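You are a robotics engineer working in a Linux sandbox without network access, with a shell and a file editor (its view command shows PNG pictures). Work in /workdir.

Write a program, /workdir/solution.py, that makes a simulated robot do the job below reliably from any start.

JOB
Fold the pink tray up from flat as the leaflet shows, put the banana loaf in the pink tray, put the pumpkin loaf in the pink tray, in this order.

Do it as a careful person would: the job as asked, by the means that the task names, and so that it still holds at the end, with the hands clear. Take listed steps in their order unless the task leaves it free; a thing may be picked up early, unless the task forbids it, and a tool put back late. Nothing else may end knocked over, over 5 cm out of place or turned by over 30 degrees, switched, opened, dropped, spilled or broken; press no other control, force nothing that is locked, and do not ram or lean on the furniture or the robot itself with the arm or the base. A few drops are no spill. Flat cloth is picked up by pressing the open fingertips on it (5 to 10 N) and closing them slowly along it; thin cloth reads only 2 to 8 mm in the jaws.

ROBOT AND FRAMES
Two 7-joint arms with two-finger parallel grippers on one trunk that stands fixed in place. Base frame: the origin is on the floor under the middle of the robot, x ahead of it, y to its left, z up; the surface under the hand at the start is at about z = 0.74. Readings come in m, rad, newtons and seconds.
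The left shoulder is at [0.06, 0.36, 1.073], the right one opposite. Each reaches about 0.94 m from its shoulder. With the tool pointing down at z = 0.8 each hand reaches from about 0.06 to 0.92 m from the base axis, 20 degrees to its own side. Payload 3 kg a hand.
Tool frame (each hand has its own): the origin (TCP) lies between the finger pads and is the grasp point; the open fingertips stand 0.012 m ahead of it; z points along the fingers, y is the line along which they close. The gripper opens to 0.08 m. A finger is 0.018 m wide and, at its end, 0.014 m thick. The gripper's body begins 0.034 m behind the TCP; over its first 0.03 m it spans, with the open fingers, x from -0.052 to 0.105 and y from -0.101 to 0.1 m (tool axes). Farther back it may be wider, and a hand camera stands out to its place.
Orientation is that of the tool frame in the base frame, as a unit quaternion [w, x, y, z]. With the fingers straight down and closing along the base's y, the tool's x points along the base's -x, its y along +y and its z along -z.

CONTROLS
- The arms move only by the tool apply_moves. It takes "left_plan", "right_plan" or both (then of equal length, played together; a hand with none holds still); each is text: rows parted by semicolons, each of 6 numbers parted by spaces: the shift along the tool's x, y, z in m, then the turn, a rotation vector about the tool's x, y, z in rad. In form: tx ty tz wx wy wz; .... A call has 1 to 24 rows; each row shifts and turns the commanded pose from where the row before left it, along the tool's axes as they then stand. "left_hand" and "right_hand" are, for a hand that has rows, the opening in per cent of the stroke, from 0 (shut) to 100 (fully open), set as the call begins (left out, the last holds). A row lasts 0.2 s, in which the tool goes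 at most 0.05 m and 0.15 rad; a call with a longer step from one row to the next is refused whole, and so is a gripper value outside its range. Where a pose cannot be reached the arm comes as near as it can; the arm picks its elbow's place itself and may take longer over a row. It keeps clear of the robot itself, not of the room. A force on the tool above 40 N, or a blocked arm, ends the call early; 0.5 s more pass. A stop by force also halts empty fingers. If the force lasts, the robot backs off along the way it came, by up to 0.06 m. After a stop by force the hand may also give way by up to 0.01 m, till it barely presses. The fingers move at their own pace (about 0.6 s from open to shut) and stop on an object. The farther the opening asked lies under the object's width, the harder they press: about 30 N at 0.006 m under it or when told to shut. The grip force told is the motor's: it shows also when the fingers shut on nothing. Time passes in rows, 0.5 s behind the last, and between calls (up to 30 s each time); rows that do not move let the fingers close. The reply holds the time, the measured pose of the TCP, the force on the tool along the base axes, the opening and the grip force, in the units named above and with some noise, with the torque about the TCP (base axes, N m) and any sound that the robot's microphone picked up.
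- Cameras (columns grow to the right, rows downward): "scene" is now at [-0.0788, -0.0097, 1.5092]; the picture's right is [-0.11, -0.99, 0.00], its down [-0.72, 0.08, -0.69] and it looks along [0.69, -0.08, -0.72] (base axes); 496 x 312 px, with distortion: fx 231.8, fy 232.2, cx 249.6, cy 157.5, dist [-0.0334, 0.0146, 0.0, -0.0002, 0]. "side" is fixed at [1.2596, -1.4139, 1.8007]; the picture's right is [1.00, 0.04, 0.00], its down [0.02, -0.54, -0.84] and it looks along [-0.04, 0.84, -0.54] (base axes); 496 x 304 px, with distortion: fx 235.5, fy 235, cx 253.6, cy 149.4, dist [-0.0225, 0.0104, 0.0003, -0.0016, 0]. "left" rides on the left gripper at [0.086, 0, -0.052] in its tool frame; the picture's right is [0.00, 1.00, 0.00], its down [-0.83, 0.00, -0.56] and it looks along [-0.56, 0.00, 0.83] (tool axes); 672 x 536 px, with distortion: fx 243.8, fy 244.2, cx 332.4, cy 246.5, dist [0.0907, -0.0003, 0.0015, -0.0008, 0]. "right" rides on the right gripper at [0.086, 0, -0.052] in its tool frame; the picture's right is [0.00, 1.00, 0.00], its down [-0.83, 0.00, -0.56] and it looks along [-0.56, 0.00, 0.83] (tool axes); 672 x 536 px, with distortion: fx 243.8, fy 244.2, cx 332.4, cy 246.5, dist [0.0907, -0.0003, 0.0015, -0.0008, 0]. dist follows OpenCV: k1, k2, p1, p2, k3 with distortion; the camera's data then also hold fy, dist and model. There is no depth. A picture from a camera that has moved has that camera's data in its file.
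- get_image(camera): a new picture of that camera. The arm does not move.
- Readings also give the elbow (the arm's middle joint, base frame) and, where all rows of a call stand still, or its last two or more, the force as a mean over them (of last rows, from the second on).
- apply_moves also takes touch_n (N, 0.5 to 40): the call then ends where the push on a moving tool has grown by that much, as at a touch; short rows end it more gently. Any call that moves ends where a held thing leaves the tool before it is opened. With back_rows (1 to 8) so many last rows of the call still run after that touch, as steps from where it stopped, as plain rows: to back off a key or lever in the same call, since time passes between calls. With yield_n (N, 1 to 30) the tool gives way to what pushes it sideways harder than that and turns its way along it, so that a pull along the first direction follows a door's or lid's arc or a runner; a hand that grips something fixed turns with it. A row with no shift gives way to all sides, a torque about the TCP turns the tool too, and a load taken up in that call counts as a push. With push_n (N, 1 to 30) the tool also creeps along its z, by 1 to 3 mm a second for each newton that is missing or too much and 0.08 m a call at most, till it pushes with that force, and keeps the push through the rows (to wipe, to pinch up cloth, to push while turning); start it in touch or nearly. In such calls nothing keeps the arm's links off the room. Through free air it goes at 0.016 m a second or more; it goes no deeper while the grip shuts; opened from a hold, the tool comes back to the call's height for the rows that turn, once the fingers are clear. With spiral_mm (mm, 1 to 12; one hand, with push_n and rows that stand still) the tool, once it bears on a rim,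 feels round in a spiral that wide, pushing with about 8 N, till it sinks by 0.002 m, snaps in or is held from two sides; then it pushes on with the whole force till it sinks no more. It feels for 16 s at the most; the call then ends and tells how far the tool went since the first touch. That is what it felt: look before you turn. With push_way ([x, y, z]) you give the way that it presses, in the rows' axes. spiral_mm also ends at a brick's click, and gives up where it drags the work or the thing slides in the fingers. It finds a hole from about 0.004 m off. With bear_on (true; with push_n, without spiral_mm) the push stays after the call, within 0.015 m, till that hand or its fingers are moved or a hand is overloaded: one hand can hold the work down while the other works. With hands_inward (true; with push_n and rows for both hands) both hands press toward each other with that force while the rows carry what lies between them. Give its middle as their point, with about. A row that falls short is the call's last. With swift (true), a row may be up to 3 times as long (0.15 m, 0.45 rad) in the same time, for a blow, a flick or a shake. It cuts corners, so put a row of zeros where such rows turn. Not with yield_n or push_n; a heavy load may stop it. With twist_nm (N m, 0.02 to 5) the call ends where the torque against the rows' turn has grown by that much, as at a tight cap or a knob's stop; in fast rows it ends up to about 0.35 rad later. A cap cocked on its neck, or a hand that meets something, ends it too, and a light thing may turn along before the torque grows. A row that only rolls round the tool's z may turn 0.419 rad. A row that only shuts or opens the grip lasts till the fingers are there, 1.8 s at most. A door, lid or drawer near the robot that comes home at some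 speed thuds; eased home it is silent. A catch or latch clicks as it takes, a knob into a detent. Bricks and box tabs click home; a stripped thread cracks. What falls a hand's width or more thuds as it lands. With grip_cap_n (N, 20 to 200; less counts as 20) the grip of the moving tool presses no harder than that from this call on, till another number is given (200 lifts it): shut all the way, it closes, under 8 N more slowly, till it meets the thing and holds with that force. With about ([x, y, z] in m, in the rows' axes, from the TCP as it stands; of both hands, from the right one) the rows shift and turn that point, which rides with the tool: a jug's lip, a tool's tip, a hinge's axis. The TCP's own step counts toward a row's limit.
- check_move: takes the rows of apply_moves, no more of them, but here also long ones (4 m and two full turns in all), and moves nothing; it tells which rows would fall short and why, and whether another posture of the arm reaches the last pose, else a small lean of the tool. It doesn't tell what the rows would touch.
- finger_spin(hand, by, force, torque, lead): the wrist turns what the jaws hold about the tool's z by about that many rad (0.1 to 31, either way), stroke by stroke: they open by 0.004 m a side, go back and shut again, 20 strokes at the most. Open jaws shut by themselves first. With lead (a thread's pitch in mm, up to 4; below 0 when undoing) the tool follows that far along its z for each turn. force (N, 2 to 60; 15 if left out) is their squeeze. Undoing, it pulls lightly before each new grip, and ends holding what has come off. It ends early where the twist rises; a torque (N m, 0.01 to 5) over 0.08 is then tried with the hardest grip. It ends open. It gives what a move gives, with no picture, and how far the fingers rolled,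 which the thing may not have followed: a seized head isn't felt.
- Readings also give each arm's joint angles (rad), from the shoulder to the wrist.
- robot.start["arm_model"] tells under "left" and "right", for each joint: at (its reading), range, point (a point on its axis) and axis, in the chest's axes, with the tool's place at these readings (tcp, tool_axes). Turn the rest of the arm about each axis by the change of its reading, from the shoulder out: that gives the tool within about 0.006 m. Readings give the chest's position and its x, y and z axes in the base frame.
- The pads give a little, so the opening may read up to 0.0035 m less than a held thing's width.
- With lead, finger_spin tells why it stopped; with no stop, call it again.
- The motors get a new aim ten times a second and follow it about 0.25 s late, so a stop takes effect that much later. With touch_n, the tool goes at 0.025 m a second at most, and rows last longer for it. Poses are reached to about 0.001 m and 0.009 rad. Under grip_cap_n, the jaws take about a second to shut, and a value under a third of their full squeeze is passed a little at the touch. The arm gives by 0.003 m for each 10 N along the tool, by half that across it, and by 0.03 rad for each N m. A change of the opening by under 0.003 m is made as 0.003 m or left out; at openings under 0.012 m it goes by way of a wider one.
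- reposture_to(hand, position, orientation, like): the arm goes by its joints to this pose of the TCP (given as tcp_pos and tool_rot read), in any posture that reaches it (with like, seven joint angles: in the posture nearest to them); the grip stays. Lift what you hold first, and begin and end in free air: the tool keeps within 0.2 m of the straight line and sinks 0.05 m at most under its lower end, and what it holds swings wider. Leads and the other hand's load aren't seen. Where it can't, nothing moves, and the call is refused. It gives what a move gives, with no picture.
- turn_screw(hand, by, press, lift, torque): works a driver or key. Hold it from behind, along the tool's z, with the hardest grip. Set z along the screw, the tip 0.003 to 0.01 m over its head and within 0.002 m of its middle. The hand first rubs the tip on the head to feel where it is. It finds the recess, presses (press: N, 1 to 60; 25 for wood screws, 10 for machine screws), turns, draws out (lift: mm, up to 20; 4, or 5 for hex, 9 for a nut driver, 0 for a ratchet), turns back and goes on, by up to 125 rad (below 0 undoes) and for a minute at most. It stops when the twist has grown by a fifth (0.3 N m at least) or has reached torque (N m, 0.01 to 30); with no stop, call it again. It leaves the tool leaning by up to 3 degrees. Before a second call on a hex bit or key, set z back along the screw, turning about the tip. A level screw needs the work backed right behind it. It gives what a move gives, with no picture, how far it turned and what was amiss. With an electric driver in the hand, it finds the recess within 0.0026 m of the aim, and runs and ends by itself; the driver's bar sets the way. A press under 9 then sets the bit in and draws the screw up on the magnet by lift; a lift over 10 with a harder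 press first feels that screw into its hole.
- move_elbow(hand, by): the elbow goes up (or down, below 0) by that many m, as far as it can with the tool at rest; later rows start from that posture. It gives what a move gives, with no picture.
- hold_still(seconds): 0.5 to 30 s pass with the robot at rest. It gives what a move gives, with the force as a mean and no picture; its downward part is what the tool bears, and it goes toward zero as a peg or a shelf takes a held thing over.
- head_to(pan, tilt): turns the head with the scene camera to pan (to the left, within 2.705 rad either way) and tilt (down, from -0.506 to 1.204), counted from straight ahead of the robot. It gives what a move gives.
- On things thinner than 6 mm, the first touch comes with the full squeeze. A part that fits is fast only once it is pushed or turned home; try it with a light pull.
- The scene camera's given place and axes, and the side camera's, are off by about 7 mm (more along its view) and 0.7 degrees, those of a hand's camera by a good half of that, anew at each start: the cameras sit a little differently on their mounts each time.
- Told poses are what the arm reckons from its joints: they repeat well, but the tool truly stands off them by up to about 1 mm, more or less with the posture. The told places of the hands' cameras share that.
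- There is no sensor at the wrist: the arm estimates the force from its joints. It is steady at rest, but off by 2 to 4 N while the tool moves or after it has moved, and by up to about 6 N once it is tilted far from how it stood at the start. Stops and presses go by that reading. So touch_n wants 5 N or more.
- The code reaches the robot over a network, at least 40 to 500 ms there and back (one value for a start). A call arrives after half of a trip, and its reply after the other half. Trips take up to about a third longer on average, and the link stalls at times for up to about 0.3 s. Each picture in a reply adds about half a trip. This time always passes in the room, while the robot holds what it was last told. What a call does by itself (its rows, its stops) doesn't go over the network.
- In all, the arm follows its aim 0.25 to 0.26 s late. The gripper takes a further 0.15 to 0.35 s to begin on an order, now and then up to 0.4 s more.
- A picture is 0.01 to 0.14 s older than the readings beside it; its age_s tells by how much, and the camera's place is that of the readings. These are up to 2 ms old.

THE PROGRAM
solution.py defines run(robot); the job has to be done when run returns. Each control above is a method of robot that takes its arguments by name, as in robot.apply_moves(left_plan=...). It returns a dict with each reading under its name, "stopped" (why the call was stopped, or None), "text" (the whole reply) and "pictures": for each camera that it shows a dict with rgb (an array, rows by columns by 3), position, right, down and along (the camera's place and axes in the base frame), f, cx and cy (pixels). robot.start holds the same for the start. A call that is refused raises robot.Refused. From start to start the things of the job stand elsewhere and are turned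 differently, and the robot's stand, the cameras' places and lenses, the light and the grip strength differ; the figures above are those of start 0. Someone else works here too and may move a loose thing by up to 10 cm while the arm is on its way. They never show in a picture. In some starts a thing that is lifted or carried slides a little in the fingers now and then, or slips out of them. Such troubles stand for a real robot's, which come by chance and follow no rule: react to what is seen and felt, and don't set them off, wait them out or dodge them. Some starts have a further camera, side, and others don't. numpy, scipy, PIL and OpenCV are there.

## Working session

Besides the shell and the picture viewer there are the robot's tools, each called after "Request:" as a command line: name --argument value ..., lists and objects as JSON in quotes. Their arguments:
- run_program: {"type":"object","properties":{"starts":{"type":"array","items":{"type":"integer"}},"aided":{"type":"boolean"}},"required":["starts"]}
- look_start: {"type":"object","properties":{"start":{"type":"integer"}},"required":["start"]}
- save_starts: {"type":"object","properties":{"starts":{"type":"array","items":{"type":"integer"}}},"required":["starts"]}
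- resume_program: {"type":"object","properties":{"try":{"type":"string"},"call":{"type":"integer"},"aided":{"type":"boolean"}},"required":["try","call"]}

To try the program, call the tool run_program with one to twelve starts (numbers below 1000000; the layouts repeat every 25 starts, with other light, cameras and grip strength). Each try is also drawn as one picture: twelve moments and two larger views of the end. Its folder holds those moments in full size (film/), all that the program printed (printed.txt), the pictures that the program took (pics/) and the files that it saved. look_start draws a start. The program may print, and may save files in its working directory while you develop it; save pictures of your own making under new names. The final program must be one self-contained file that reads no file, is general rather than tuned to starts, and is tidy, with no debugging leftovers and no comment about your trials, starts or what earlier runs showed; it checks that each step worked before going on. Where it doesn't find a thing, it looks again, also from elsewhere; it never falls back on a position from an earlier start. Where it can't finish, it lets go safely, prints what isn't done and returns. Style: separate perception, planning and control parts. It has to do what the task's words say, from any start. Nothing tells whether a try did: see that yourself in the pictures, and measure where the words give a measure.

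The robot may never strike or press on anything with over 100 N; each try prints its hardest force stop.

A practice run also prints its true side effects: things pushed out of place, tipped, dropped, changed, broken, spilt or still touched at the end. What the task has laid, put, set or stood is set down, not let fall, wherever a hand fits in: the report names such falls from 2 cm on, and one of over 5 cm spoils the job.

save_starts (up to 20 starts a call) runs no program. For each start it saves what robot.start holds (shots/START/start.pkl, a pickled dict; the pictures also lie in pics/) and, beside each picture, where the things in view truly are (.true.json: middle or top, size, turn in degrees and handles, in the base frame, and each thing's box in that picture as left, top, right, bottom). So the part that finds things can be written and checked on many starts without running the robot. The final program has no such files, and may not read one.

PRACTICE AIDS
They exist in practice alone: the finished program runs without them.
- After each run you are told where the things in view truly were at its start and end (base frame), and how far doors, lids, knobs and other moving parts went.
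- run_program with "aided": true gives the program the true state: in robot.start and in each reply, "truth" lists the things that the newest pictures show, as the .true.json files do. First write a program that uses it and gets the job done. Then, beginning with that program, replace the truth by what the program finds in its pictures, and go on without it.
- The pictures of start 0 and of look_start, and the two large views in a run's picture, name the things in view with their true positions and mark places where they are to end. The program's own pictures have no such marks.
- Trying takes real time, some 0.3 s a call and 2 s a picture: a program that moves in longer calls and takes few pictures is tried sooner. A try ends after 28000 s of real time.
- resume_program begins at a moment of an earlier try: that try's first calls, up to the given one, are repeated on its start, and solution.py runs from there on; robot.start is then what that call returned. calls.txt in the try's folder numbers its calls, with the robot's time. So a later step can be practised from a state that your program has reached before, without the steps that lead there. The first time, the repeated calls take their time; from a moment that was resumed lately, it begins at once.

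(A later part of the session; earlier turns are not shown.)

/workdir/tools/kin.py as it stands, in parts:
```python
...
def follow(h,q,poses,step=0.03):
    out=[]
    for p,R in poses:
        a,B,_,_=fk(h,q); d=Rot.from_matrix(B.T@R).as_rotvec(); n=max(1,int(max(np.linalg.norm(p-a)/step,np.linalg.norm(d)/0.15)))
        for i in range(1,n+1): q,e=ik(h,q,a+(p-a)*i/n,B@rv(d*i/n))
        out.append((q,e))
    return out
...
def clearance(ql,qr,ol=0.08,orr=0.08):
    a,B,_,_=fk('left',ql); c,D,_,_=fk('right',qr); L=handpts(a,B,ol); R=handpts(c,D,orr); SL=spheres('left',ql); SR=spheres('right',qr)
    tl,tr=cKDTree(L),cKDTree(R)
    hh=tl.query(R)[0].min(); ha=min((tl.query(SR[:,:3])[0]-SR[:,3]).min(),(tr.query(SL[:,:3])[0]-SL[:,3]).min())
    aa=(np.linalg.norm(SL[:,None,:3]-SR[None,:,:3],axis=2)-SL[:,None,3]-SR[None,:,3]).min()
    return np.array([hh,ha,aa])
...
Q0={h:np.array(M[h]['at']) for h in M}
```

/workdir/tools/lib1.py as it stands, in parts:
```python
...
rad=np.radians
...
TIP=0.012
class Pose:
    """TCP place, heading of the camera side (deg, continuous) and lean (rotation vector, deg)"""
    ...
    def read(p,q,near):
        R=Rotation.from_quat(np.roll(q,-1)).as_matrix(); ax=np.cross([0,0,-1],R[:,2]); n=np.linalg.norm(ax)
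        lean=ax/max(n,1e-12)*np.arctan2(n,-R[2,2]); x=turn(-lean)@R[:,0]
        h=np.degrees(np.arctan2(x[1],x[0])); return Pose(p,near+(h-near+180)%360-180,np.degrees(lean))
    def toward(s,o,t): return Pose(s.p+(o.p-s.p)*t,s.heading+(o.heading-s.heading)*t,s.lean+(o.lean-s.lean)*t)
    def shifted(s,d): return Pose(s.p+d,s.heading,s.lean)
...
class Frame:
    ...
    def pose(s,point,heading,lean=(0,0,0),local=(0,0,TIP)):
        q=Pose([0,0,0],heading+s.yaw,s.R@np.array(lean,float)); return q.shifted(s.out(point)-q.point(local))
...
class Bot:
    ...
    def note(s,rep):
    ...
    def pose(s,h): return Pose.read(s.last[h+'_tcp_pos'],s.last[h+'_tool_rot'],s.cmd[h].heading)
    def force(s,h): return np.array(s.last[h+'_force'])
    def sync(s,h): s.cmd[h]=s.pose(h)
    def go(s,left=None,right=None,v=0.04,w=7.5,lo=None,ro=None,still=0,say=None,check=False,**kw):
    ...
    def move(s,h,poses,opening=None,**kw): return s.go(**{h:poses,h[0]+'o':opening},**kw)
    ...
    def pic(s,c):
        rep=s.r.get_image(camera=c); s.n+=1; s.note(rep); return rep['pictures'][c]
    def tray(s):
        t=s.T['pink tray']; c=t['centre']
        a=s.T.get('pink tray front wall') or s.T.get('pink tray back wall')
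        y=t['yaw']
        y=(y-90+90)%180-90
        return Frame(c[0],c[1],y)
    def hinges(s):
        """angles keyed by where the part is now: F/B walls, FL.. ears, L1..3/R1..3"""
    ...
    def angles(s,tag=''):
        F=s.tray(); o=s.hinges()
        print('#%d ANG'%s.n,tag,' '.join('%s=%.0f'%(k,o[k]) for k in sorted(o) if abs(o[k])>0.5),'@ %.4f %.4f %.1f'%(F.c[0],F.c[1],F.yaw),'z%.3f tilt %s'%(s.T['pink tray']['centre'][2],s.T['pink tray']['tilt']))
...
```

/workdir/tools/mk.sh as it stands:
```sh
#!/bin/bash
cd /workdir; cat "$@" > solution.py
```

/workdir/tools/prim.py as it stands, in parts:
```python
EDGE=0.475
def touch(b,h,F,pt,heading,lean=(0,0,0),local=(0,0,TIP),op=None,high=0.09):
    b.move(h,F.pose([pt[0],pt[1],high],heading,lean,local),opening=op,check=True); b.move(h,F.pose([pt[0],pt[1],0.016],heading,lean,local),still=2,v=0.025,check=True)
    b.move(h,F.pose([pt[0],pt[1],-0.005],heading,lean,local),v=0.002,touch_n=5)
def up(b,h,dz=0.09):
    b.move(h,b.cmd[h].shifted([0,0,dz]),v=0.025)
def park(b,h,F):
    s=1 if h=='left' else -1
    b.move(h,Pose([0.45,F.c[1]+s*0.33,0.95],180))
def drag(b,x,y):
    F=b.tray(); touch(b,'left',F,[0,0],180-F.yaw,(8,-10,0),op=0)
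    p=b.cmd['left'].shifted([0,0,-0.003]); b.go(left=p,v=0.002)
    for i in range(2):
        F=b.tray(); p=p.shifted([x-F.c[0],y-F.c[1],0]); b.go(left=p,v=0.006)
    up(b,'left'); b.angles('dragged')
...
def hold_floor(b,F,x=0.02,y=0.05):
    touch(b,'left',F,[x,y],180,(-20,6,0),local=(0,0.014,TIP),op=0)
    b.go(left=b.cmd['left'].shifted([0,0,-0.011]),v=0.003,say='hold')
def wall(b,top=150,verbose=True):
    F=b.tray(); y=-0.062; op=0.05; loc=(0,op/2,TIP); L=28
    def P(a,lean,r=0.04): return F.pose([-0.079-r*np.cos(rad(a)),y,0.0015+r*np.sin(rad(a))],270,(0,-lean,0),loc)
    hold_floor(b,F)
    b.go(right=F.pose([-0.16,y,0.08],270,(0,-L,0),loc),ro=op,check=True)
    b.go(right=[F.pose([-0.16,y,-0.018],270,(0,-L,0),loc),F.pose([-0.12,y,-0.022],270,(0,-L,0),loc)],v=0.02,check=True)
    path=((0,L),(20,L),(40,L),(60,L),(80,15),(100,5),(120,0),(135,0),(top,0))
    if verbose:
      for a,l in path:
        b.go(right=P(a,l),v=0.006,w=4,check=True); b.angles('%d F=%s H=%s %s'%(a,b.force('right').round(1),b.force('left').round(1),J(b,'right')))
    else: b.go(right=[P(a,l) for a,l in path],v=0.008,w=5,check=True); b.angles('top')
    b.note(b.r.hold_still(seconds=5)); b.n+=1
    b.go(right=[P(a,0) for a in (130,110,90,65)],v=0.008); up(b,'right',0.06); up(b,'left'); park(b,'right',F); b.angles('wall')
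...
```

Request:
run_program --starts '[0]' --aided true

```text
start 0: the program ran to its end; ended at 34 s after 30 calls; force stops 0; side effects: sale tray is still touched; sale tray front is still touched; picture: runs/020_start0/film.png
truly, at the start (base frame, m): pink tray middle [0.682, 0.131, 0.741], turned -91.0 degrees; banana loaf middle [0.662, -0.221, 0.771], turned 102.0 degrees; pink tray inside top [0.686, 0.131, 0.743], turned -91.0 degrees; pumpkin loaf middle [0.572, -0.239, 0.771], turned 102.0 degrees; loaf board middle [0.617, -0.23, 0.744], turned 102.0 degrees; pink tray left front ear middle [0.58, 0.248, 0.741], turned to 0.0 degrees (shut 90.0, open 0.0); pink tray left outer wall middle [0.684, 0.241, 0.741], turned to 0.0 degrees (shut 90.0, open 0.0); pink tray left wall top middle [0.684, 0.271, 0.741], turned to 0.0 degrees (shut 90.0, open 0.0); pink tray left inner wall middle [0.685, 0.3, 0.741], turned to 0.0 degrees (shut 90.0, open 0.0); pink tray front wall middle [0.577, 0.132, 0.741], turned to 0.0 degrees (shut 90.0, open 0.0); pink tray left back ear middle [0.788, 0.245, 0.741], turned to 0.0 degrees (shut 90.0, open 0.0); pink tray right front ear middle [0.577, 0.017, 0.741], turned to 0.0 degrees (shut 90.0, open 0.0); pink tray back wall middle [0.788, 0.129, 0.741], turned to -0.0 degrees (shut 90.0, open 0.0); pink tray right inner wall middle [0.68, -0.038, 0.741], turned to 0.0 degrees (shut 90.0, open 0.0); pink tray right outer wall middle [0.681, 0.021, 0.741], turned to 0.0 degrees (shut 90.0, open 0.0); pink tray right wall top middle [0.681, -0.009, 0.741], turned to 0.0 degrees (shut 90.0, open 0.0)
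truly, at the end (base frame, m): pink tray middle [0.57, 0.188, 0.741], turned -92.0 degrees; banana loaf middle [0.662, -0.221, 0.771], turned 102.0 degrees; pink tray inside top [0.574, 0.188, 0.743], turned -92.0 degrees; pumpkin loaf middle [0.572, -0.239, 0.771], turned 102.0 degrees; pink tray right front ear middle [0.479, 0.076, 0.766], turned to 0.1 degrees (shut 90.0, open 0.0); pink tray front wall middle [0.484, 0.191, 0.767], turned to 73.9 degrees (shut 90.0, open 0.0); pink tray left outer wall middle [0.575, 0.298, 0.742], turned to 0.5 degrees (shut 90.0, open 0.0); pink tray back wall middle [0.676, 0.183, 0.742], turned to 0.3 degrees (shut 90.0, open 0.0); pink tray left wall top middle [0.576, 0.328, 0.742], turned to -0.0 degrees (shut 90.0, open 0.0); pink tray right outer wall middle [0.565, 0.078, 0.742], turned to 0.0 degrees (shut 90.0, open 0.0); pink tray left back ear middle [0.679, 0.299, 0.742], turned to 0.4 degrees (shut 90.0, open 0.0); pink tray right wall top middle [0.564, 0.048, 0.742], turned to -0.0 degrees (shut 90.0, open 0.0); pink tray left front ear middle [0.489, 0.307, 0.766], turned to 0.0 degrees (shut 90.0, open 0.0); pink tray left inner wall middle [0.577, 0.357, 0.742], turned to -0.0 degrees (shut 90.0, open 0.0); pink tray right inner wall middle [0.563, 0.019, 0.742], turned to -0.0 degrees (shut 90.0, open 0.0); pink tray right back ear middle [0.669, 0.068, 0.742], turned to 0.0 degrees (shut 90.0, open 0.0)
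truly, parts that move: pink tray left front ear turns from 90 (shut) to 0 (open) degrees: 0 at the start, 0 to 0 on the way, 0 at the end; pink tray left outer wall turns from 90 (shut) to 0 (open) degrees: 0 at the start, 0 to 0.5 on the way, 0.5 at the end; pink tray left wall top turns from 90 (shut) to 0 (open) degrees: 0 at the start, 0 to 0 on the way, -0 at the end; pink tray left inner wall turns from 90 (shut) to 0 (open) degrees: 0 at the start, 0 to 0 on the way, -0 at the end; pink tray front wall turns from 90 (shut) to 0 (open) degrees: 0 at the start, 0 to 73.9 on the way, 73.9 at the end; pink tray left back ear turns from 90 (shut) to 0 (open) degrees: 0 at the start, 0 to 0.4 on the way, 0.4 at the end; pink tray right front ear turns from 90 (shut) to 0 (open) degrees: 0 at the start, 0 to 0.1 on the way, 0.1 at the end; pink tray back wall turns from 90 (shut) to 0 (open) degrees: -0 at the start, -0 to 0.3 on the way, 0.3 at the end
#9 ANG dragged  @ 0.5660 0.1890 -4.0 z0.741 tilt 0
#15 hold t=21.5 l p=[0.5905 0.2284 0.7569] err=[-0.2  0.   8. ] F=[-6.9 -0.6 20.7] op=0.0000/22 
#21 ANG 0 F=[ 0.4 -1.3 -5.9] H=[-6.  -0.3 19.6] [0.7, 0.7, 0.2, 1.9, -1.3, 0.6, 0.5] F=16 @ 0.5670 0.1890 -4.0 z0.742 tilt 0
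#23 ANG 20 F=[-2.4  0.2 -4.7] H=[-4.6 -0.9 19.1] [0.7, 0.7, 0.2, 1.9, -1.2, 0.6, 0.4] F=29 @ 0.5680 0.1890 -4.0 z0.742 tilt 0
#25 ANG 40 F=[-1.5  0.6 -5.4] H=[-3.7 -1.4 18.8] [0.7, 0.7, 0.3, 1.9, -1.2, 0.6, 0.4] F=43 @ 0.5690 0.1890 -3.0 z0.742 tilt 0
#27 ANG 60 F=[-2.   1.7 -4.6] H=[-3.4 -1.7 18.5] [0.7, 0.7, 0.3, 1.9, -1.2, 0.6, 0.4] F=58 @ 0.5690 0.1880 -3.0 z0.742 tilt 0
#29 ANG 80 F=[-2.3 -0.8 -2.4] H=[-2.8 -1.8 18.9] [0.5, 0.7, 0.4, 1.8, -0.9, 0.6, -0.0] F=74 @ 0.5700 0.1880 -2.0 z0.741 tilt 0
CHECK right hand would fall short: row 3 (row 3: the arm would meet the other arm; short by 0.006 m and 0.052 rad; no clear posture reaches the last pose from here; it does with the tool turned by [-0.017, -0.262, 0.0] rad about the base axes)
abort
```

```bash
cd /workdir; cat > tools/k2.py <<'EOF'
import sys; sys.path.insert(0,'/workdir/tools')
import kin
from kin import fk,ik,follow,clearance,Q0
exec(open('/workdir/tools/lib1.py').read())
np.set_printoptions(precision=3)
def sol(h,poses):
    r=follow(h,Q0[h],[(Pose([0.5,0.3 if h=='left' else -0.15,0.95],180).p,Pose([0,0,0],180).R)]+[(p.p,p.R) for p in poses]); return r[-1]
def cl(L,R,ol,orr):
    a,ea=sol('left',[L]); c,ec=sol('right',[R]); return clearance(a,c,ol,orr),round(ea,3),round(ec,3)
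if __name__=='__main__':
    F=Frame(0.57,0.188,-2); H=F.pose([0.02,0.05,0.003],180,(-20,6,0),(0,0.014,TIP))
    for a,l in((80,15),(93,8),(100,5)):
        print(a,cl(H,F.pose([-0.079-0.04*np.cos(rad(a)),-0.062,0.0015+0.04*np.sin(rad(a))],270,(0,-l,0),(0,0.025,TIP)),0,0.05))
    for edge,y0 in((0.44,0.19),(0.54,0.24)):
      F=Frame(edge+0.095,y0,0)
      for xh,lb,yw,ls in((0.055,12,-0.03,0),(0.055,20,-0.04,0),(0.055,12,-0.045,10),(0.04,0,-0.05,10),(0.06,25,-0.05,0)):
        H=F.pose([xh,0.079,0.036],0,(0,lb,0),(0,0,0))
        print(edge,xh,lb,yw,ls,[cl(H,F.pose([-0.083+dx,yw,z],270,(ls,-l,0),(0,-0.02,TIP)),0.003,0.04) for dx,z,l in((0.032,0.055,15),(0.032,0.02,0))])
EOF
python3 tools/k2.py
```

```text
80 (array([0.003, 0.03 , 0.026]), np.float64(0.0), np.float64(0.0))
93 (array([0.002, 0.035, 0.011]), np.float64(0.0), np.float64(0.0))
100 (array([0.001, 0.038, 0.007]), np.float64(0.0), np.float64(0.0))
0.44 0.055 12 -0.03 0 [(array([ 0.039,  0.017, -0.082]), np.float64(0.113), np.float64(0.0)), (array([ 0.03 ,  0.044, -0.052]), np.float64(0.113), np.float64(0.0))]
0.44 0.055 20 -0.04 0 [(array([ 0.05 ,  0.021, -0.083]), np.float64(0.119), np.float64(0.0)), (array([ 0.04 ,  0.05 , -0.053]), np.float64(0.119), np.float64(0.0))]
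0.44 0.055 12 -0.045 10 [(array([ 0.066,  0.031, -0.036]), np.float64(0.113), np.float64(0.0)), (array([ 0.057,  0.045, -0.004]), np.float64(0.113), np.float64(0.0))]
0.44 0.04 0 -0.05 10 [(array([ 0.002,  0.037, -0.013]), np.float64(0.155), np.float64(0.0)), (array([ 0.002,  0.022, -0.022]), np.float64(0.155), np.float64(0.0))]
0.44 0.06 25 -0.05 0 [(array([ 0.058,  0.018, -0.082]), np.float64(0.152), np.float64(0.0)), (array([ 0.049,  0.049, -0.053]), np.float64(0.152), np.float64(0.0))]
0.54 0.055 12 -0.03 0 [(array([ 0.027,  0.006, -0.073]), np.float64(0.12), np.float64(0.0)), (array([ 0.023,  0.038, -0.043]), np.float64(0.12), np.float64(0.0))]
0.54 0.055 20 -0.04 0 [(array([ 0.031,  0.004, -0.074]), np.float64(0.165), np.float64(0.0)), (array([ 0.03 ,  0.041, -0.049]), np.float64(0.165), np.float64(0.0))]
0.54 0.055 12 -0.045 10 [(array([ 0.053,  0.033, -0.027]), np.float64(0.12), np.float64(0.0)), (array([ 0.049,  0.046, -0.002]), np.float64(0.12), np.float64(0.0))]
0.54 0.04 0 -0.05 10 [(array([ 0.003,  0.027, -0.051]), np.float64(0.207), np.float64(0.0)), (array([ 0.002, -0.017, -0.056]), np.float64(0.207), np.float64(0.0))]
0.54 0.06 25 -0.05 0 [(array([ 0.007,  0.054, -0.082]), np.float64(0.138), np.float64(0.0)), (array([ 0.007,  0.018, -0.047]), np.float64(0.138), np.float64(0.0))]
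```

```bash
cd /workdir; python3 - <<'EOF'
s=open('/workdir/tools/k2.py').read()
s=s.replace("""    r=follow(h,Q0[h],[(Pose([0.5,0.3 if h=='left' else -0.15,0.95],180).p,Pose([0,0,0],180).R)]+[(p.p,p.R) for p in poses]); return r[-1]""",
"""    a=Pose([0.5,0.3 if h=='left' else -0.15,0.95],180); P=[a]+[a.toward(poses[0],t) for t in(0.25,0.5,0.75)]+poses
    return follow(h,Q0[h],[(p.p,p.R) for p in P])[-1]""")
s=s.replace("return clearance(a,c,ol,orr),round(ea,3),round(ec,3)","return str(clearance(a,c,ol,orr))+('!' if max(ea,ec)>0.002 else '')")
open('/workdir/tools/k2.py','w').write(s)
EOF
python3 tools/k2.py
```

```text
80 [0.003 0.029 0.026]
93 [0.002 0.035 0.011]
100 [0.001 0.037 0.006]
0.44 0.055 12 -0.03 0 ['[0.03  0.022 0.047]', '[0.004 0.05  0.012]']
0.44 0.055 20 -0.04 0 ['[0.042 0.039 0.076]', '[0.012 0.064 0.038]']
0.44 0.055 12 -0.045 10 ['[0.032 0.057 0.078]', '[0.006 0.081 0.059]']
0.44 0.04 0 -0.05 10 ['[0.01  0.069 0.06 ]', '[0.008 0.05  0.055]']
0.44 0.06 25 -0.05 0 ['[0.053 0.058 0.101]', '[0.021 0.074 0.062]']
0.54 0.055 12 -0.03 0 ['[0.03  0.016 0.043]', '[0.005 0.05  0.007]']
0.54 0.055 20 -0.04 0 ['[0.042 0.034 0.057]', '[0.012 0.06  0.033]']
0.54 0.055 12 -0.045 10 ['[0.032 0.05  0.073]', '[0.006 0.076 0.053]']
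0.54 0.04 0 -0.05 10 ['[0.01  0.058 0.049]', '[0.008 0.05  0.044]']
0.54 0.06 25 -0.05 0 ['[0.053 0.054 0.067]', '[0.021 0.07  0.054]']
```

```bash
cd /workdir; python3 - <<'EOF'
s=open('/workdir/tools/prim.py').read()
a=s.index('def wall')
s=s[:a]+'''def cs(a): return np.cos(rad(a)),np.sin(rad(a))
def wait(b,t): b.note(b.r.hold_still(seconds=t)); b.n+=1
def scoop(b):
    F=b.tray(); y=-0.062; op=0.05; loc=(0,op/2,TIP); L=28
    def P(a,lean,r=0.04): return F.pose([-0.079-r*cs(a)[0],y,0.0015+r*cs(a)[1]],270,(0,-lean,0),loc)
    hold_floor(b,F)
    b.go(right=F.pose([-0.16,y,0.08],270,(0,-L,0),loc),ro=op,check=True)
    b.go(right=[F.pose([-0.16,y,-0.018],270,(0,-L,0),loc),F.pose([-0.12,y,-0.022],270,(0,-L,0),loc)],v=0.02,check=True)
    b.go(right=[P(a,L) for a in (0,20,40,60,80,95)],v=0.008,w=5,check=True); b.angles('scoop')
    b.go(right=[P(70,L),P(45,L),F.pose([-0.15,y,0.03],270,(0,-L,0),loc)],v=0.012)
    b.go(right=F.pose([-0.1,-0.2,0.14],270),left=b.cmd['left'].shifted([0,0.02,0.1])); b.angles('scooped')
def hold_flap(b,F):
    touch(b,'right',F,[0,-0.165],270,(-10,0,0),op=0.08)
    b.go(right=b.cmd['right'].shifted([0,0,-0.011]),v=0.003,say='hold')
def crease(b,top,verbose=False):
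    F=b.tray(); y=0.05; loc=(-0.009,0,TIP)
    def P(a,r=0.04): return F.pose([-0.079-r*cs(a)[0]-0.0015*cs(a)[1],y,0.0015+r*cs(a)[1]-0.0015*cs(a)[0]],180,local=loc)
    b.go(left=[F.pose([-0.135,y,0.09],180,local=loc),F.pose([-0.135,y,0.02],180,local=loc)],lo=0,v=0.03,check=True)
    A=(35,55,75,95,115,135,top)
    if verbose:
        for a in A: b.go(left=P(a),v=0.006,check=True); b.angles('%d F=%s'%(a,b.force('left').round(1)))
    else: b.go(left=[P(a) for a in A],v=0.007,check=True); b.angles('top')
    wait(b,5); b.go(left=[P(a) for a in (135,115,95,70)],v=0.01); up(b,'left',0.06); b.angles('creased')
def ear(b,s,top=160):
    """s=-1 front, +1 back; left side"""
    F=b.tray(); w=b.hinges()['F' if s<0 else 'B']; hinge=np.array([s*(0.079+0.035/np.tan(rad(w))),0.079])
    def P(e,z=0.028,r=0.045):
        c,n=cs(e); u=np.array([-s*n,c]); o=np.array([s*c,n])
        return F.pose([*(hinge+r*u+(0.009*abs(c)+0.016*abs(n)+0.0015)*o),z],180)
    b.go(left=[P(-35,0.085),P(-35)],lo=0,v=0.03,check=True)
    b.go(left=[P(e) for e in np.linspace(-15,top,9)],v=0.01,check=True); b.angles('ear top F=%s'%b.force('left').round(1))
    b.go(left=[P(e) for e in (140,115,90,65)]+[P(65,0.085)],v=0.015); b.angles('ear')
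def grip_wall(b,F,side,heading,along=0,tilt=0,a=None,r=0.036):
    """pinch the wall whose outward direction is `side` (deg, tray frame)"""
    n=np.array([*cs(side),0]); t=np.array([-n[1],n[0],0])
    lean=np.degrees((Rotation.from_rotvec(rad(tilt)*n)*Rotation.from_rotvec(rad(90-a)*t)).as_rotvec())
    P=lambda F,dz=0:F.pose(n*(0.079+r*cs(a)[0])+along*t+[0,0,r*cs(a)[1]+0.0015+dz],heading,lean,(0,0,0))
    b.go(left=P(F,0.07),lo=0.035,check=True); b.go(left=P(F),v=0.015,check=True); b.go(left=P(F),lo=0,still=2,say='pinch')
    return P
def carry(b,P,F,G):
    n=int(abs(G.yaw-F.yaw)/10)+1
    b.go(left=[P(Frame(*(F.c+(G.c-F.c)*t)[:2],F.yaw+(G.yaw-F.yaw)*t),0.001) for t in np.linspace(0,1,n+1)],v=0.012,w=6,check=True)
    b.go(left=P(G),lo=0.035,still=2); up(b,'left',0.07); b.angles('rotated')
def rotate(b,yaw,x,y,heading=90):
    F=b.tray(); P=grip_wall(b,F,180,heading,a=b.hinges()['F']); carry(b,P,F,Frame(x,y,yaw))
'''
open('/workdir/tools/prim.py','w').write(s)
EOF
cat > tools/e6.py <<'EOF'
def main(robot):
    b=Bot(robot); y0=0.19; x0=EDGE+0.092
    drag(b,x0,y0)
    scoop(b); hold_flap(b,b.tray()); crease(b,150,True); up(b,'right'); park(b,'right',b.tray())
    rotate(b,180,x0,y0)
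    scoop(b); hold_flap(b,b.tray()); crease(b,162); ear(b,-1,150); ear(b,1,160); up(b,'right'); park(b,'right',b.tray())
    rotate(b,180,x0,y0)
    hold_flap(b,b.tray()); ear(b,-1,165); ear(b,1,170); up(b,'right'); park(b,'right',b.tray())
    rotate(b,-90,x0+0.004,y0)
    b.go(left=Pose([0.55,y0,0.95],180)); b.pic('left')
EOF
tools/mk.sh tools/lib1.py tools/prim.py tools/e6.py
```

```text
(no output)
```

Request:
run_program --starts '[0]' --aided true

```text
start 0: the program ran to its end; ended at 172 s after 112 calls; force stops 0; side effects: none; picture: runs/021_start0/film.png
truly, at the start (base frame, m): pink tray middle [0.682, 0.131, 0.741], turned -91.0 degrees; banana loaf middle [0.662, -0.221, 0.771], turned 102.0 degrees; pink tray inside top [0.686, 0.131, 0.743], turned -91.0 degrees; pumpkin loaf middle [0.572, -0.239, 0.771], turned 102.0 degrees; loaf board middle [0.617, -0.23, 0.744], turned 102.0 degrees; pink tray left front ear middle [0.58, 0.248, 0.741], turned to 0.0 degrees (shut 90.0, open 0.0); pink tray left outer wall middle [0.684, 0.241, 0.741], turned to 0.0 degrees (shut 90.0, open 0.0); pink tray left wall top middle [0.684, 0.271, 0.741], turned to 0.0 degrees (shut 90.0, open 0.0); pink tray left inner wall middle [0.685, 0.3, 0.741], turned to 0.0 degrees (shut 90.0, open 0.0); pink tray front wall middle [0.577, 0.132, 0.741], turned to 0.0 degrees (shut 90.0, open 0.0); pink tray left back ear middle [0.788, 0.245, 0.741], turned to 0.0 degrees (shut 90.0, open 0.0); pink tray right front ear middle [0.577, 0.017, 0.741], turned to 0.0 degrees (shut 90.0, open 0.0); pink tray back wall middle [0.788, 0.129, 0.741], turned to -0.0 degrees (shut 90.0, open 0.0); pink tray right inner wall middle [0.68, -0.038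, 0.741], turned to 0.0 degrees (shut 90.0, open 0.0); pink tray right outer wall middle [0.681, 0.021, 0.741], turned to 0.0 degrees (shut 90.0, open 0.0); pink tray right wall top middle [0.681, -0.009, 0.741], turned to 0.0 degrees (shut 90.0, open 0.0)
truly, at the end (base frame, m): pink tray middle [0.566, 0.189, 0.741], turned -90.0 degrees; banana loaf middle [0.662, -0.221, 0.771], turned 102.0 degrees; pink tray inside top [0.57, 0.189, 0.743], turned -90.0 degrees; pumpkin loaf middle [0.572, -0.239, 0.771], turned 102.0 degrees; pink tray back wall middle [0.648, 0.189, 0.768], turned to 83.3 degrees (shut 90.0, open 0.0); pink tray left back ear middle [0.654, 0.304, 0.766], turned to -10.4 degrees (shut 90.0, open 0.0); pink tray right back ear middle [0.644, 0.074, 0.767], turned to 6.4 degrees (shut 90.0, open 0.0); pink tray left outer wall middle [0.566, 0.299, 0.742], turned to 0.0 degrees (shut 90.0, open 0.0); pink tray right outer wall middle [0.566, 0.079, 0.742], turned to 0.3 degrees (shut 90.0, open 0.0); pink tray right front ear middle [0.513, 0.104, 0.776], turned to 82.6 degrees (shut 90.0, open 0.0); pink tray front wall middle [0.479, 0.189, 0.767], turned to 72.1 degrees (shut 90.0, open 0.0); pink tray left wall top middle [0.565, 0.329, 0.742], turned to -0.1 degrees (shut 90.0, open 0.0); pink tray right wall top middle [0.566, 0.049, 0.742], turned to -0.0 degrees (shut 90.0, open 0.0); pink tray left inner wall middle [0.565, 0.358, 0.742], turned to 0.1 degrees (shut 90.0, open 0.0); pink tray right inner wall middle [0.567, 0.02, 0.742], turned to 0.0 degrees (shut 90.0, open 0.0); pink tray left front ear middle [0.478, 0.304, 0.765], turned to -1.4 degrees (shut 90.0, open 0.0)
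truly, parts that move: pink tray left front ear turns from 90 (shut) to 0 (open) degrees: 0 at the start, -10.8 to 0 on the way, -1.4 at the end; pink tray left outer wall turns from 90 (shut) to 0 (open) degrees: 0 at the start, 0 to 0.3 on the way, 0 at the end; pink tray left wall top turns from 90 (shut) to 0 (open) degrees: 0 at the start, -0.3 to 0 on the way, -0.1 at the end; pink tray left inner wall turns from 90 (shut) to 0 (open) degrees: 0 at the start, 0 to 0.3 on the way, 0.1 at the end; pink tray front wall turns from 90 (shut) to 0 (open) degrees: 0 at the start, 0 to 141.2 on the way, 72.1 at the end; pink tray left back ear turns from 90 (shut) to 0 (open) degrees: 0 at the start, -24 to 0.3 on the way, -10.4 at the end; pink tray right front ear turns from 90 (shut) to 0 (open) degrees: 0 at the start, -19.5 to 161.3 on the way, 82.6 at the end; pink tray back wall turns from 90 (shut) to 0 (open) degrees: -0 at the start, -0 to 144.3 on the way, 83.3 at the end
#9 ANG dragged  @ 0.5660 0.1900 -3.0 z0.741 tilt 0
#15 hold t=21.5 l p=[0.5902 0.2294 0.7569] err=[-0.2  0.   8.2] F=[-7.4  0.2 22.3] op=0.0000/22 
#21 ANG scoop F=91 @ 0.5670 0.1900 -2.0 z0.741 tilt 0
#23 ANG scooped F=44 @ 0.5670 0.1910 -2.0 z0.741 tilt 0
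#29 hold t=40.7 r p=[0.5628 0.0285 0.7563] err=[ 0.7  0.2 10.6] F=[-6.  -8.5 23.6] op=0.0798/0 
#33 ANG 35 F=[-3.2  2.3  0.3] F=48 @ 0.5680 0.1920 -2.0 z0.742 tilt 0
#35 ANG 55 F=[-0.6  0.9 -1.4] F=62 @ 0.5690 0.1920 -2.0 z0.743 tilt 1
#37 ANG 75 F=[ 1.   0.5 -1.6] F=75 @ 0.5690 0.1920 -2.0 z0.744 tilt 1
#39 ANG 95 F=[-0.1  2.9 -0.6] BR=1 F=90 R1=1 @ 0.5690 0.1920 -2.0 z0.744 tilt 1
#41 ANG 115 F=[-3.   1.5  0.5] BR=1 F=107 @ 0.5710 0.1920 -2.0 z0.742 tilt 0
#43 ANG 135 F=[-3.3  1.1  2.3] BR=1 F=128 FR=-11 @ 0.5710 0.1920 -2.0 z0.741 tilt 0
#45 ANG 150 F=[-7.3 -0.4 10.8] BR=1 F=140 FL=-4 FR=-19 @ 0.5710 0.1920 -2.0 z0.741 tilt 0
#48 ANG creased BR=1 F=82 FL=-1 FR=-8 @ 0.5720 0.1920 -3.0 z0.742 tilt 0
#55 pinch t=74.2 l p=[0.4871 0.1961 0.7773] err=[ 0.1 -0.3  0.2] F=[ 1.7  1.1 -1.8] op=0.0029/30 
#61 ANG rotated B=81 BL=-8 BR=-1 @ 0.5660 0.1890 0.0 z0.741 tilt 0
#67 hold t=94.5 l p=[0.587  0.2305 0.7568] err=[ 0.  -0.3  8.1] F=[-7.3  0.5 21. ] op=0.0000/24 
#73 ANG scoop B=81 BL=-8 BR=-1 F=88 @ 0.5690 0.1880 1.0 z0.741 tilt 0
#75 ANG scooped B=81 BL=-8 BR=-1 F=42 @ 0.5680 0.1900 1.0 z0.741 tilt 0
#81 hold t=113.9 r p=[0.5709 0.0275 0.7562] err=[ 0.1  0.1 10.6] F=[-7.3 -5.5 22.2] op=0.0800/0 
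#85 ANG top B=81 BL=-8 BR=-1 F=142 FL=-7 FR=-22 @ 0.5740 0.1910 0.0 z0.741 tilt 0
#88 ANG creased B=81 BL=-8 BR=-1 F=84 FL=-6 FR=-10 L1=1 @ 0.5740 0.1910 0.0 z0.742 tilt 0
#92 ANG ear top F=[ 1.   4.1 -0.4] B=79 BL=-8 BR=-1 F=119 FL=2 FR=-10 L3=1 @ 0.5960 0.1790 -8.0 z0.742 tilt 0
#93 ANG ear B=79 BL=-8 BR=-1 F=84 FL=6 FR=-10 @ 0.5990 0.1810 -9.0 z0.742 tilt 0
#97 ANG ear top F=[-0.6  1.8 -1.4] B=76 BL=161 BR=-2 F=84 FL=6 FR=-10 @ 0.5970 0.1810 -8.0 z0.742 tilt 0
#98 ANG ear B=72 BL=83 BR=-2 F=84 FL=6 FR=-10 @ 0.5970 0.1810 -8.0 z0.742 tilt 0
#105 pinch t=160.2 l p=[0.5144 0.1927 0.7774] err=[-0.4  0.1  0.1] F=[-1.1  0.2 -0.4] op=0.0029/30 
#111 ANG rotated B=83 BL=-10 BR=6 F=72 FL=-1 FR=83 @ 0.5660 0.1890 0.0 z0.741 tilt 0
CHECK right hand would fall short: row 12, 13 (row 12: the arm would meet the other arm; short by 0.018 m and 0.122 rad; no clear posture reaches the last pose from here; it does with the tool turned by [0.192, 0.175, -0.035] rad about the base axes)
abort
```

```bash
cd /workdir
python3 - <<'EOF'
s=open('/workdir/tools/prim.py').read()
a=s.index('def ear(')
s=s[:a]+'''def grip_wall(b,h,F,side,heading,along=0,tilt=0,a=None,r=0.038):
    """pinch the wall whose outward direction is `side` (deg, tray frame); along/tilt are toward the left of that direction"""
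    n=np.array([*cs(side),0]); t=np.array([-n[1],n[0],0])
    lean=np.degrees((Rotation.from_rotvec(rad(90-a)*t)*Rotation.from_rotvec(-rad(tilt)*n)).as_rotvec())
    P=lambda F,dz=0:F.pose(n*(0.079+r*cs(a)[0])+along*t+[0,0,r*cs(a)[1]+0.0015+dz],heading,lean,(0,0,0))
    b.move(h,P(F,0.07),opening=0.035,check=True); b.sync(h); b.move(h,P(F),v=0.015,check=True); b.move(h,P(F),opening=0,still=2,say='pinch')
    return P
def release(b,h):
    b.move(h,b.cmd[h],opening=0.03,still=2); up(b,h,0.07)
def ear(b,s,top=160,w=82):
    """front ear on side s (+1 left)"""
    W,H=('left','right') if s>0 else ('right','left'); F=b.tray()
    b.move(W,F.pose([-0.1,s*0.2,0.13],180-90*s,(-20*s,0,0)),opening=0)
    grip_wall(b,H,F,180,180+90*s,along=s*0.05,tilt=s*20,a=w)
    hinge=np.array([-(0.079+0.035/np.tan(rad(w))),s*0.079])
    def P(e,z=0.028,r=0.048):
        c,n=cs(e); u=np.array([n,s*c]); o=np.array([-c,s*n])
        return F.pose([*(hinge+r*u+(0.016*abs(c)+0.009*abs(n)+0.0015)*o),z],180-90*s,(-20*s,0,0))
    b.move(W,[P(-40,0.085),P(-40)],v=0.03,check=True)
    b.move(W,[P(e) for e in np.linspace(-20,top,9)],v=0.011,check=True); b.angles('ear top F=%s'%b.force(W).round(1))
    b.move(W,[P(e) for e in (140,115,90,65)]+[P(65,0.085)],v=0.015); release(b,H); b.angles('ear')
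def carry(b,P,F,G):
    n=int(abs(G.yaw-F.yaw)/10)+1
    b.go(left=[P(Frame(*(F.c+(G.c-F.c)*t)[:2],F.yaw+(G.yaw-F.yaw)*t),0.001) for t in np.linspace(0,1,n+1)],v=0.012,w=6,check=True)
    b.go(left=P(G),lo=0.03,still=2); up(b,'left',0.07); b.angles('rotated')
def rotate(b,yaw,x,y,heading=90):
    F=b.tray(); P=grip_wall(b,'left',F,180,heading,a=b.hinges()['F']); carry(b,P,F,Frame(x,y,yaw))
'''
open('/workdir/tools/prim.py','w').write(s)
EOF
cat > tools/e6.py <<'EOF'
def main(robot):
    b=Bot(robot); y0=0.19; x0=EDGE+0.092; b.cmd['left'].heading=180; b.cmd['right'].heading=270
    for h,n in(('left',180),('right',270)): b.cmd[h]=Pose.read(b.last[h+'_tcp_pos'],b.last[h+'_tool_rot'],n)
    up(b,'right'); b.sync('right'); b.sync('left')
    ear(b,1,155); ear(b,-1,165); park(b,'right',b.tray())
    rotate(b,180,x0,y0)
    ear(b,1,160); ear(b,-1,170); park(b,'right',b.tray())
    rotate(b,-90,x0+0.004,y0)
    b.go(left=Pose([0.55,y0,0.95],90)); b.pic('left')
EOF
tools/mk.sh tools/lib1.py tools/prim.py tools/e6.py; sed -n 84,90p runs/021_start0/calls.txt
```

```text
84 116.4 s check_move
85 120.4 s apply_moves
86 126.0 s hold_still
87 128.2 s apply_moves
88 129.6 s apply_moves
89 129.7 s check_move
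90 131.2 s apply_moves
```

Request:
resume_program --try "021_start0" --call 88 --aided true

```text
start 0: the program ran to its end; ended at 252 s after 78 calls; force stops 0; side effects: none; picture: runs/022_start0/film.png
truly, at the start (base frame, m): pink tray middle [0.682, 0.131, 0.741], turned -91.0 degrees; banana loaf middle [0.662, -0.221, 0.771], turned 102.0 degrees; pink tray inside top [0.686, 0.131, 0.743], turned -91.0 degrees; pumpkin loaf middle [0.572, -0.239, 0.771], turned 102.0 degrees; loaf board middle [0.617, -0.23, 0.744], turned 102.0 degrees; pink tray left front ear middle [0.58, 0.248, 0.741], turned to 0.0 degrees (shut 90.0, open 0.0); pink tray left outer wall middle [0.684, 0.241, 0.741], turned to 0.0 degrees (shut 90.0, open 0.0); pink tray left wall top middle [0.684, 0.271, 0.741], turned to 0.0 degrees (shut 90.0, open 0.0); pink tray left inner wall middle [0.685, 0.3, 0.741], turned to 0.0 degrees (shut 90.0, open 0.0); pink tray front wall middle [0.577, 0.132, 0.741], turned to 0.0 degrees (shut 90.0, open 0.0); pink tray left back ear middle [0.788, 0.245, 0.741], turned to 0.0 degrees (shut 90.0, open 0.0); pink tray right front ear middle [0.577, 0.017, 0.741], turned to 0.0 degrees (shut 90.0, open 0.0); pink tray back wall middle [0.788, 0.129, 0.741], turned to -0.0 degrees (shut 90.0, open 0.0); pink tray right inner wall middle [0.68, -0.038, 0.741], turned to 0.0 degrees (shut 90.0, open 0.0); pink tray right outer wall middle [0.681, 0.021, 0.741], turned to 0.0 degrees (shut 90.0, open 0.0); pink tray right wall top middle [0.681, -0.009, 0.741], turned to 0.0 degrees (shut 90.0, open 0.0)
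truly, at the end (base frame, m): pink tray middle [0.572, 0.188, 0.741], turned 180.0 degrees; banana loaf middle [0.662, -0.221, 0.771], turned 102.0 degrees; pink tray inside top [0.572, 0.184, 0.743], turned 180.0 degrees; pumpkin loaf middle [0.572, -0.239, 0.771], turned 102.0 degrees; pink tray right front ear middle [0.489, 0.236, 0.772], turned to 85.0 degrees (shut 90.0, open 0.0); pink tray right back ear middle [0.484, 0.141, 0.771], turned to 76.7 degrees (shut 90.0, open 0.0); pink tray front wall middle [0.572, 0.271, 0.768], turned to 81.3 degrees (shut 90.0, open 0.0); pink tray back wall middle [0.572, 0.106, 0.768], turned to 82.2 degrees (shut 90.0, open 0.0); pink tray left front ear middle [0.658, 0.236, 0.772], turned to 80.7 degrees (shut 90.0, open 0.0); pink tray left back ear middle [0.657, 0.141, 0.771], turned to 82.3 degrees (shut 90.0, open 0.0); pink tray right outer wall middle [0.462, 0.189, 0.742], turned to 0.1 degrees (shut 90.0, open 0.0); pink tray right wall top middle [0.432, 0.189, 0.742], turned to -0.2 degrees (shut 90.0, open 0.0); pink tray left outer wall middle [0.682, 0.188, 0.742], turned to 0.2 degrees (shut 90.0, open 0.0); pink tray right inner wall middle [0.403, 0.189, 0.742], turned to 0.2 degrees (shut 90.0, open 0.0); pink tray left wall top middle [0.712, 0.188, 0.742], turned to -0.2 degrees (shut 90.0, open 0.0); loaf board middle [0.617, -0.23, 0.744], turned 102.0 degrees
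truly, parts that move: pink tray left front ear turns from 90 (shut) to 0 (open) degrees: 0 at the start, -10.8 to 159.3 on the way, 80.7 at the end; pink tray left outer wall turns from 90 (shut) to 0 (open) degrees: 0 at the start, 0 to 0.3 on the way, 0.2 at the end; pink tray left wall top turns from 90 (shut) to 0 (open) degrees: 0 at the start, -0.3 to 0 on the way, -0.2 at the end; pink tray left inner wall turns from 90 (shut) to 0 (open) degrees: 0 at the start, 0 to 0.3 on the way, 0.2 at the end; pink tray front wall turns from 90 (shut) to 0 (open) degrees: 0 at the start, 0 to 141.2 on the way, 81.3 at the end; pink tray left back ear turns from 90 (shut) to 0 (open) degrees: 0 at the start, -24 to 162.6 on the way, 82.3 at the end; pink tray right front ear turns from 90 (shut) to 0 (open) degrees: 0 at the start, -19.5 to 166.8 on the way, 85 at the end; pink tray back wall turns from 90 (shut) to 0 (open) degrees: -0 at the start, -0 to 144.3 on the way, 82.2 at the end
#7 pinch t=139.1 r p=[0.4888 0.1411 0.7794] err=[0.1 0.1 0.3] F=[-0.1 -3.1 -1.2] op=0.0027/30 
#11 ANG ear top F=[ 1.2  2.  -1.4] B=81 BL=-8 BR=-1 F=82 FL=152 FR=-10 L1=1 @ 0.5720 0.1910 0.0 z0.742 tilt 0
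#14 ANG ear B=81 BL=-8 BR=-1 F=82 FL=77 FR=-10 L1=1 @ 0.5720 0.1910 0.0 z0.741 tilt 0
#20 pinch t=157.6 l p=[0.4875 0.2404 0.7788] err=[-0.2 -0.6 -0.3] F=[0.9 1.4 1.1] op=0.0029/30 
#24 ANG ear top F=[ 0.3 -3.  -1.5] B=81 BL=-8 BR=-1 F=82 FL=77 FR=163 L1=1 @ 0.5710 0.1900 0.0 z0.742 tilt 0
#27 ANG ear B=81 BL=-8 BR=-1 F=82 FL=77 FR=83 L1=1 @ 0.5710 0.1900 0.0 z0.741 tilt 0
#33 pinch t=178.3 l p=[0.4867 0.1903 0.7798] err=[-0.3  0.3  0.6] F=[ 0.7  1.  -3. ] op=0.0029/30 
#39 ANG rotated B=82 BL=83 BR=77 F=81 FL=-1 FR=-8 @ 0.5660 0.1890 0.0 z0.741 tilt 0
#46 pinch t=202.5 r p=[0.4817 0.1391 0.7794] err=[-0.   0.1  0.3] F=[ 0.  -0.9 -2.3] op=0.0027/30 
#50 ANG ear top F=[-0.2  1.  -1.2] B=82 BL=82 BR=77 F=82 FL=159 FR=-8 @ 0.5660 0.1890 0.0 z0.742 tilt 0
#53 ANG ear B=82 BL=82 BR=77 F=82 FL=81 FR=-8 @ 0.5660 0.1890 0.0 z0.741 tilt 0
#59 pinch t=221.0 l p=[0.4814 0.2381 0.7792] err=[-0.3 -0.9  0.1] F=[0.4 0.  0.4] op=0.0029/30 
#63 ANG ear top F=[ 0.5 -2.5 -0.9] B=82 BL=82 BR=77 F=82 FL=81 FR=167 @ 0.5650 0.1880 0.0 z0.742 tilt 0
#66 ANG ear B=82 BL=82 BR=77 F=82 FL=81 FR=85 @ 0.5650 0.1880 0.0 z0.741 tilt 0
#72 pinch t=241.2 l p=[0.481  0.1874 0.7795] err=[ 0.3 -0.6  0.4] F=[ 2.   0.1 -1.2] op=0.0029/30 
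#76 ANG rotated B=82 BL=82 BR=77 F=81 FL=81 FR=85 @ 0.5720 0.1880 -90.0 z0.741 tilt 0
```

```bash
cd /workdir; cat >> tools/prim.py <<'EOF'
def flap_frame(b):
    F=b.tray(); return Frame(F.c[0],F.c[1],F.yaw+(90 if F.yaw<0 else -90))
def flap(b,verbose=False):
    F=flap_frame(b); op=0.04; y=-0.045; loc=(0,-op/2-0.014,TIP)
    def P(x,z,l,side=10): return F.pose([-0.083+x,y,z],270,(side,-l,0),loc)
    def A(a,l,r=0.097): return P(-r*cs(a)[0],0.0015+r*cs(a)[1],l)
    b.go(right=P(-0.14,0.1,40),ro=op,check=True); b.sync('right')
    grip_wall(b,'left',F,90,0,along=-0.046,tilt=-20,a=87,r=0.039)
    b.go(right=[P(-0.14,-0.03,40),P(-0.1,-0.032,40)],v=0.025,check=True)
    path=[A(0,40),A(20,40),A(40,38),A(60,32),A(80,26),A(100,20),P(0.033,0.083,17),P(0.043,0.068,15),P(0.046,0.055,15),P(0.048,0.042,15),P(0.048,0.03,12)]
    if verbose:
        for i,p in enumerate(path):
            b.go(right=p,v=0.008,w=4,check=True); b.angles('%d F=%s H=%s'%(i,b.force('right').round(1),b.force('left').round(1)))
            if i in(5,8,10): b.pic('left')
    else: b.go(right=path,v=0.009,w=4,check=True); b.angles('rolled')
    release(b,'left'); b.go(left=F.pose([0.05,0.25,0.16],40),check=True); b.angles('free')
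    b.go(right=P(0.044,0.016,0,0),v=0.005,check=True,say='down'); b.angles('down')
    Q=F.pose([-0.083+0.0033,y,0.016],270)
    for o,t in ((0.028,0.35),(0.018,0.7),(0.012,1),(0.0,1)) if verbose else ((0,1),):
        b.go(right=P(0.044,0.016,0,0).toward(Q,t),ro=o,still=3,v=0.003,say='close'); b.angles('close')
    b.go(right=Q,ro=0.03,still=2); up(b,'right',0.08); b.angles('flap')
EOF
cat > tools/e6.py <<'EOF'
def main(robot):
    b=Bot(robot); y0=0.19; x0=EDGE+0.096
    for h,n in(('left',60),('right',180)): b.cmd[h]=Pose.read(b.last[h+'_tcp_pos'],b.last[h+'_tool_rot'],n)
    flap(b,True); b.pic('right')
EOF
tools/mk.sh tools/lib1.py tools/prim.py tools/e6.py; tail -4 runs/022_start0/calls.txt
```

```text
163 247.3 s apply_moves
164 248.5 s apply_moves
165 251.7 s apply_moves
166 251.8 s get_image
```

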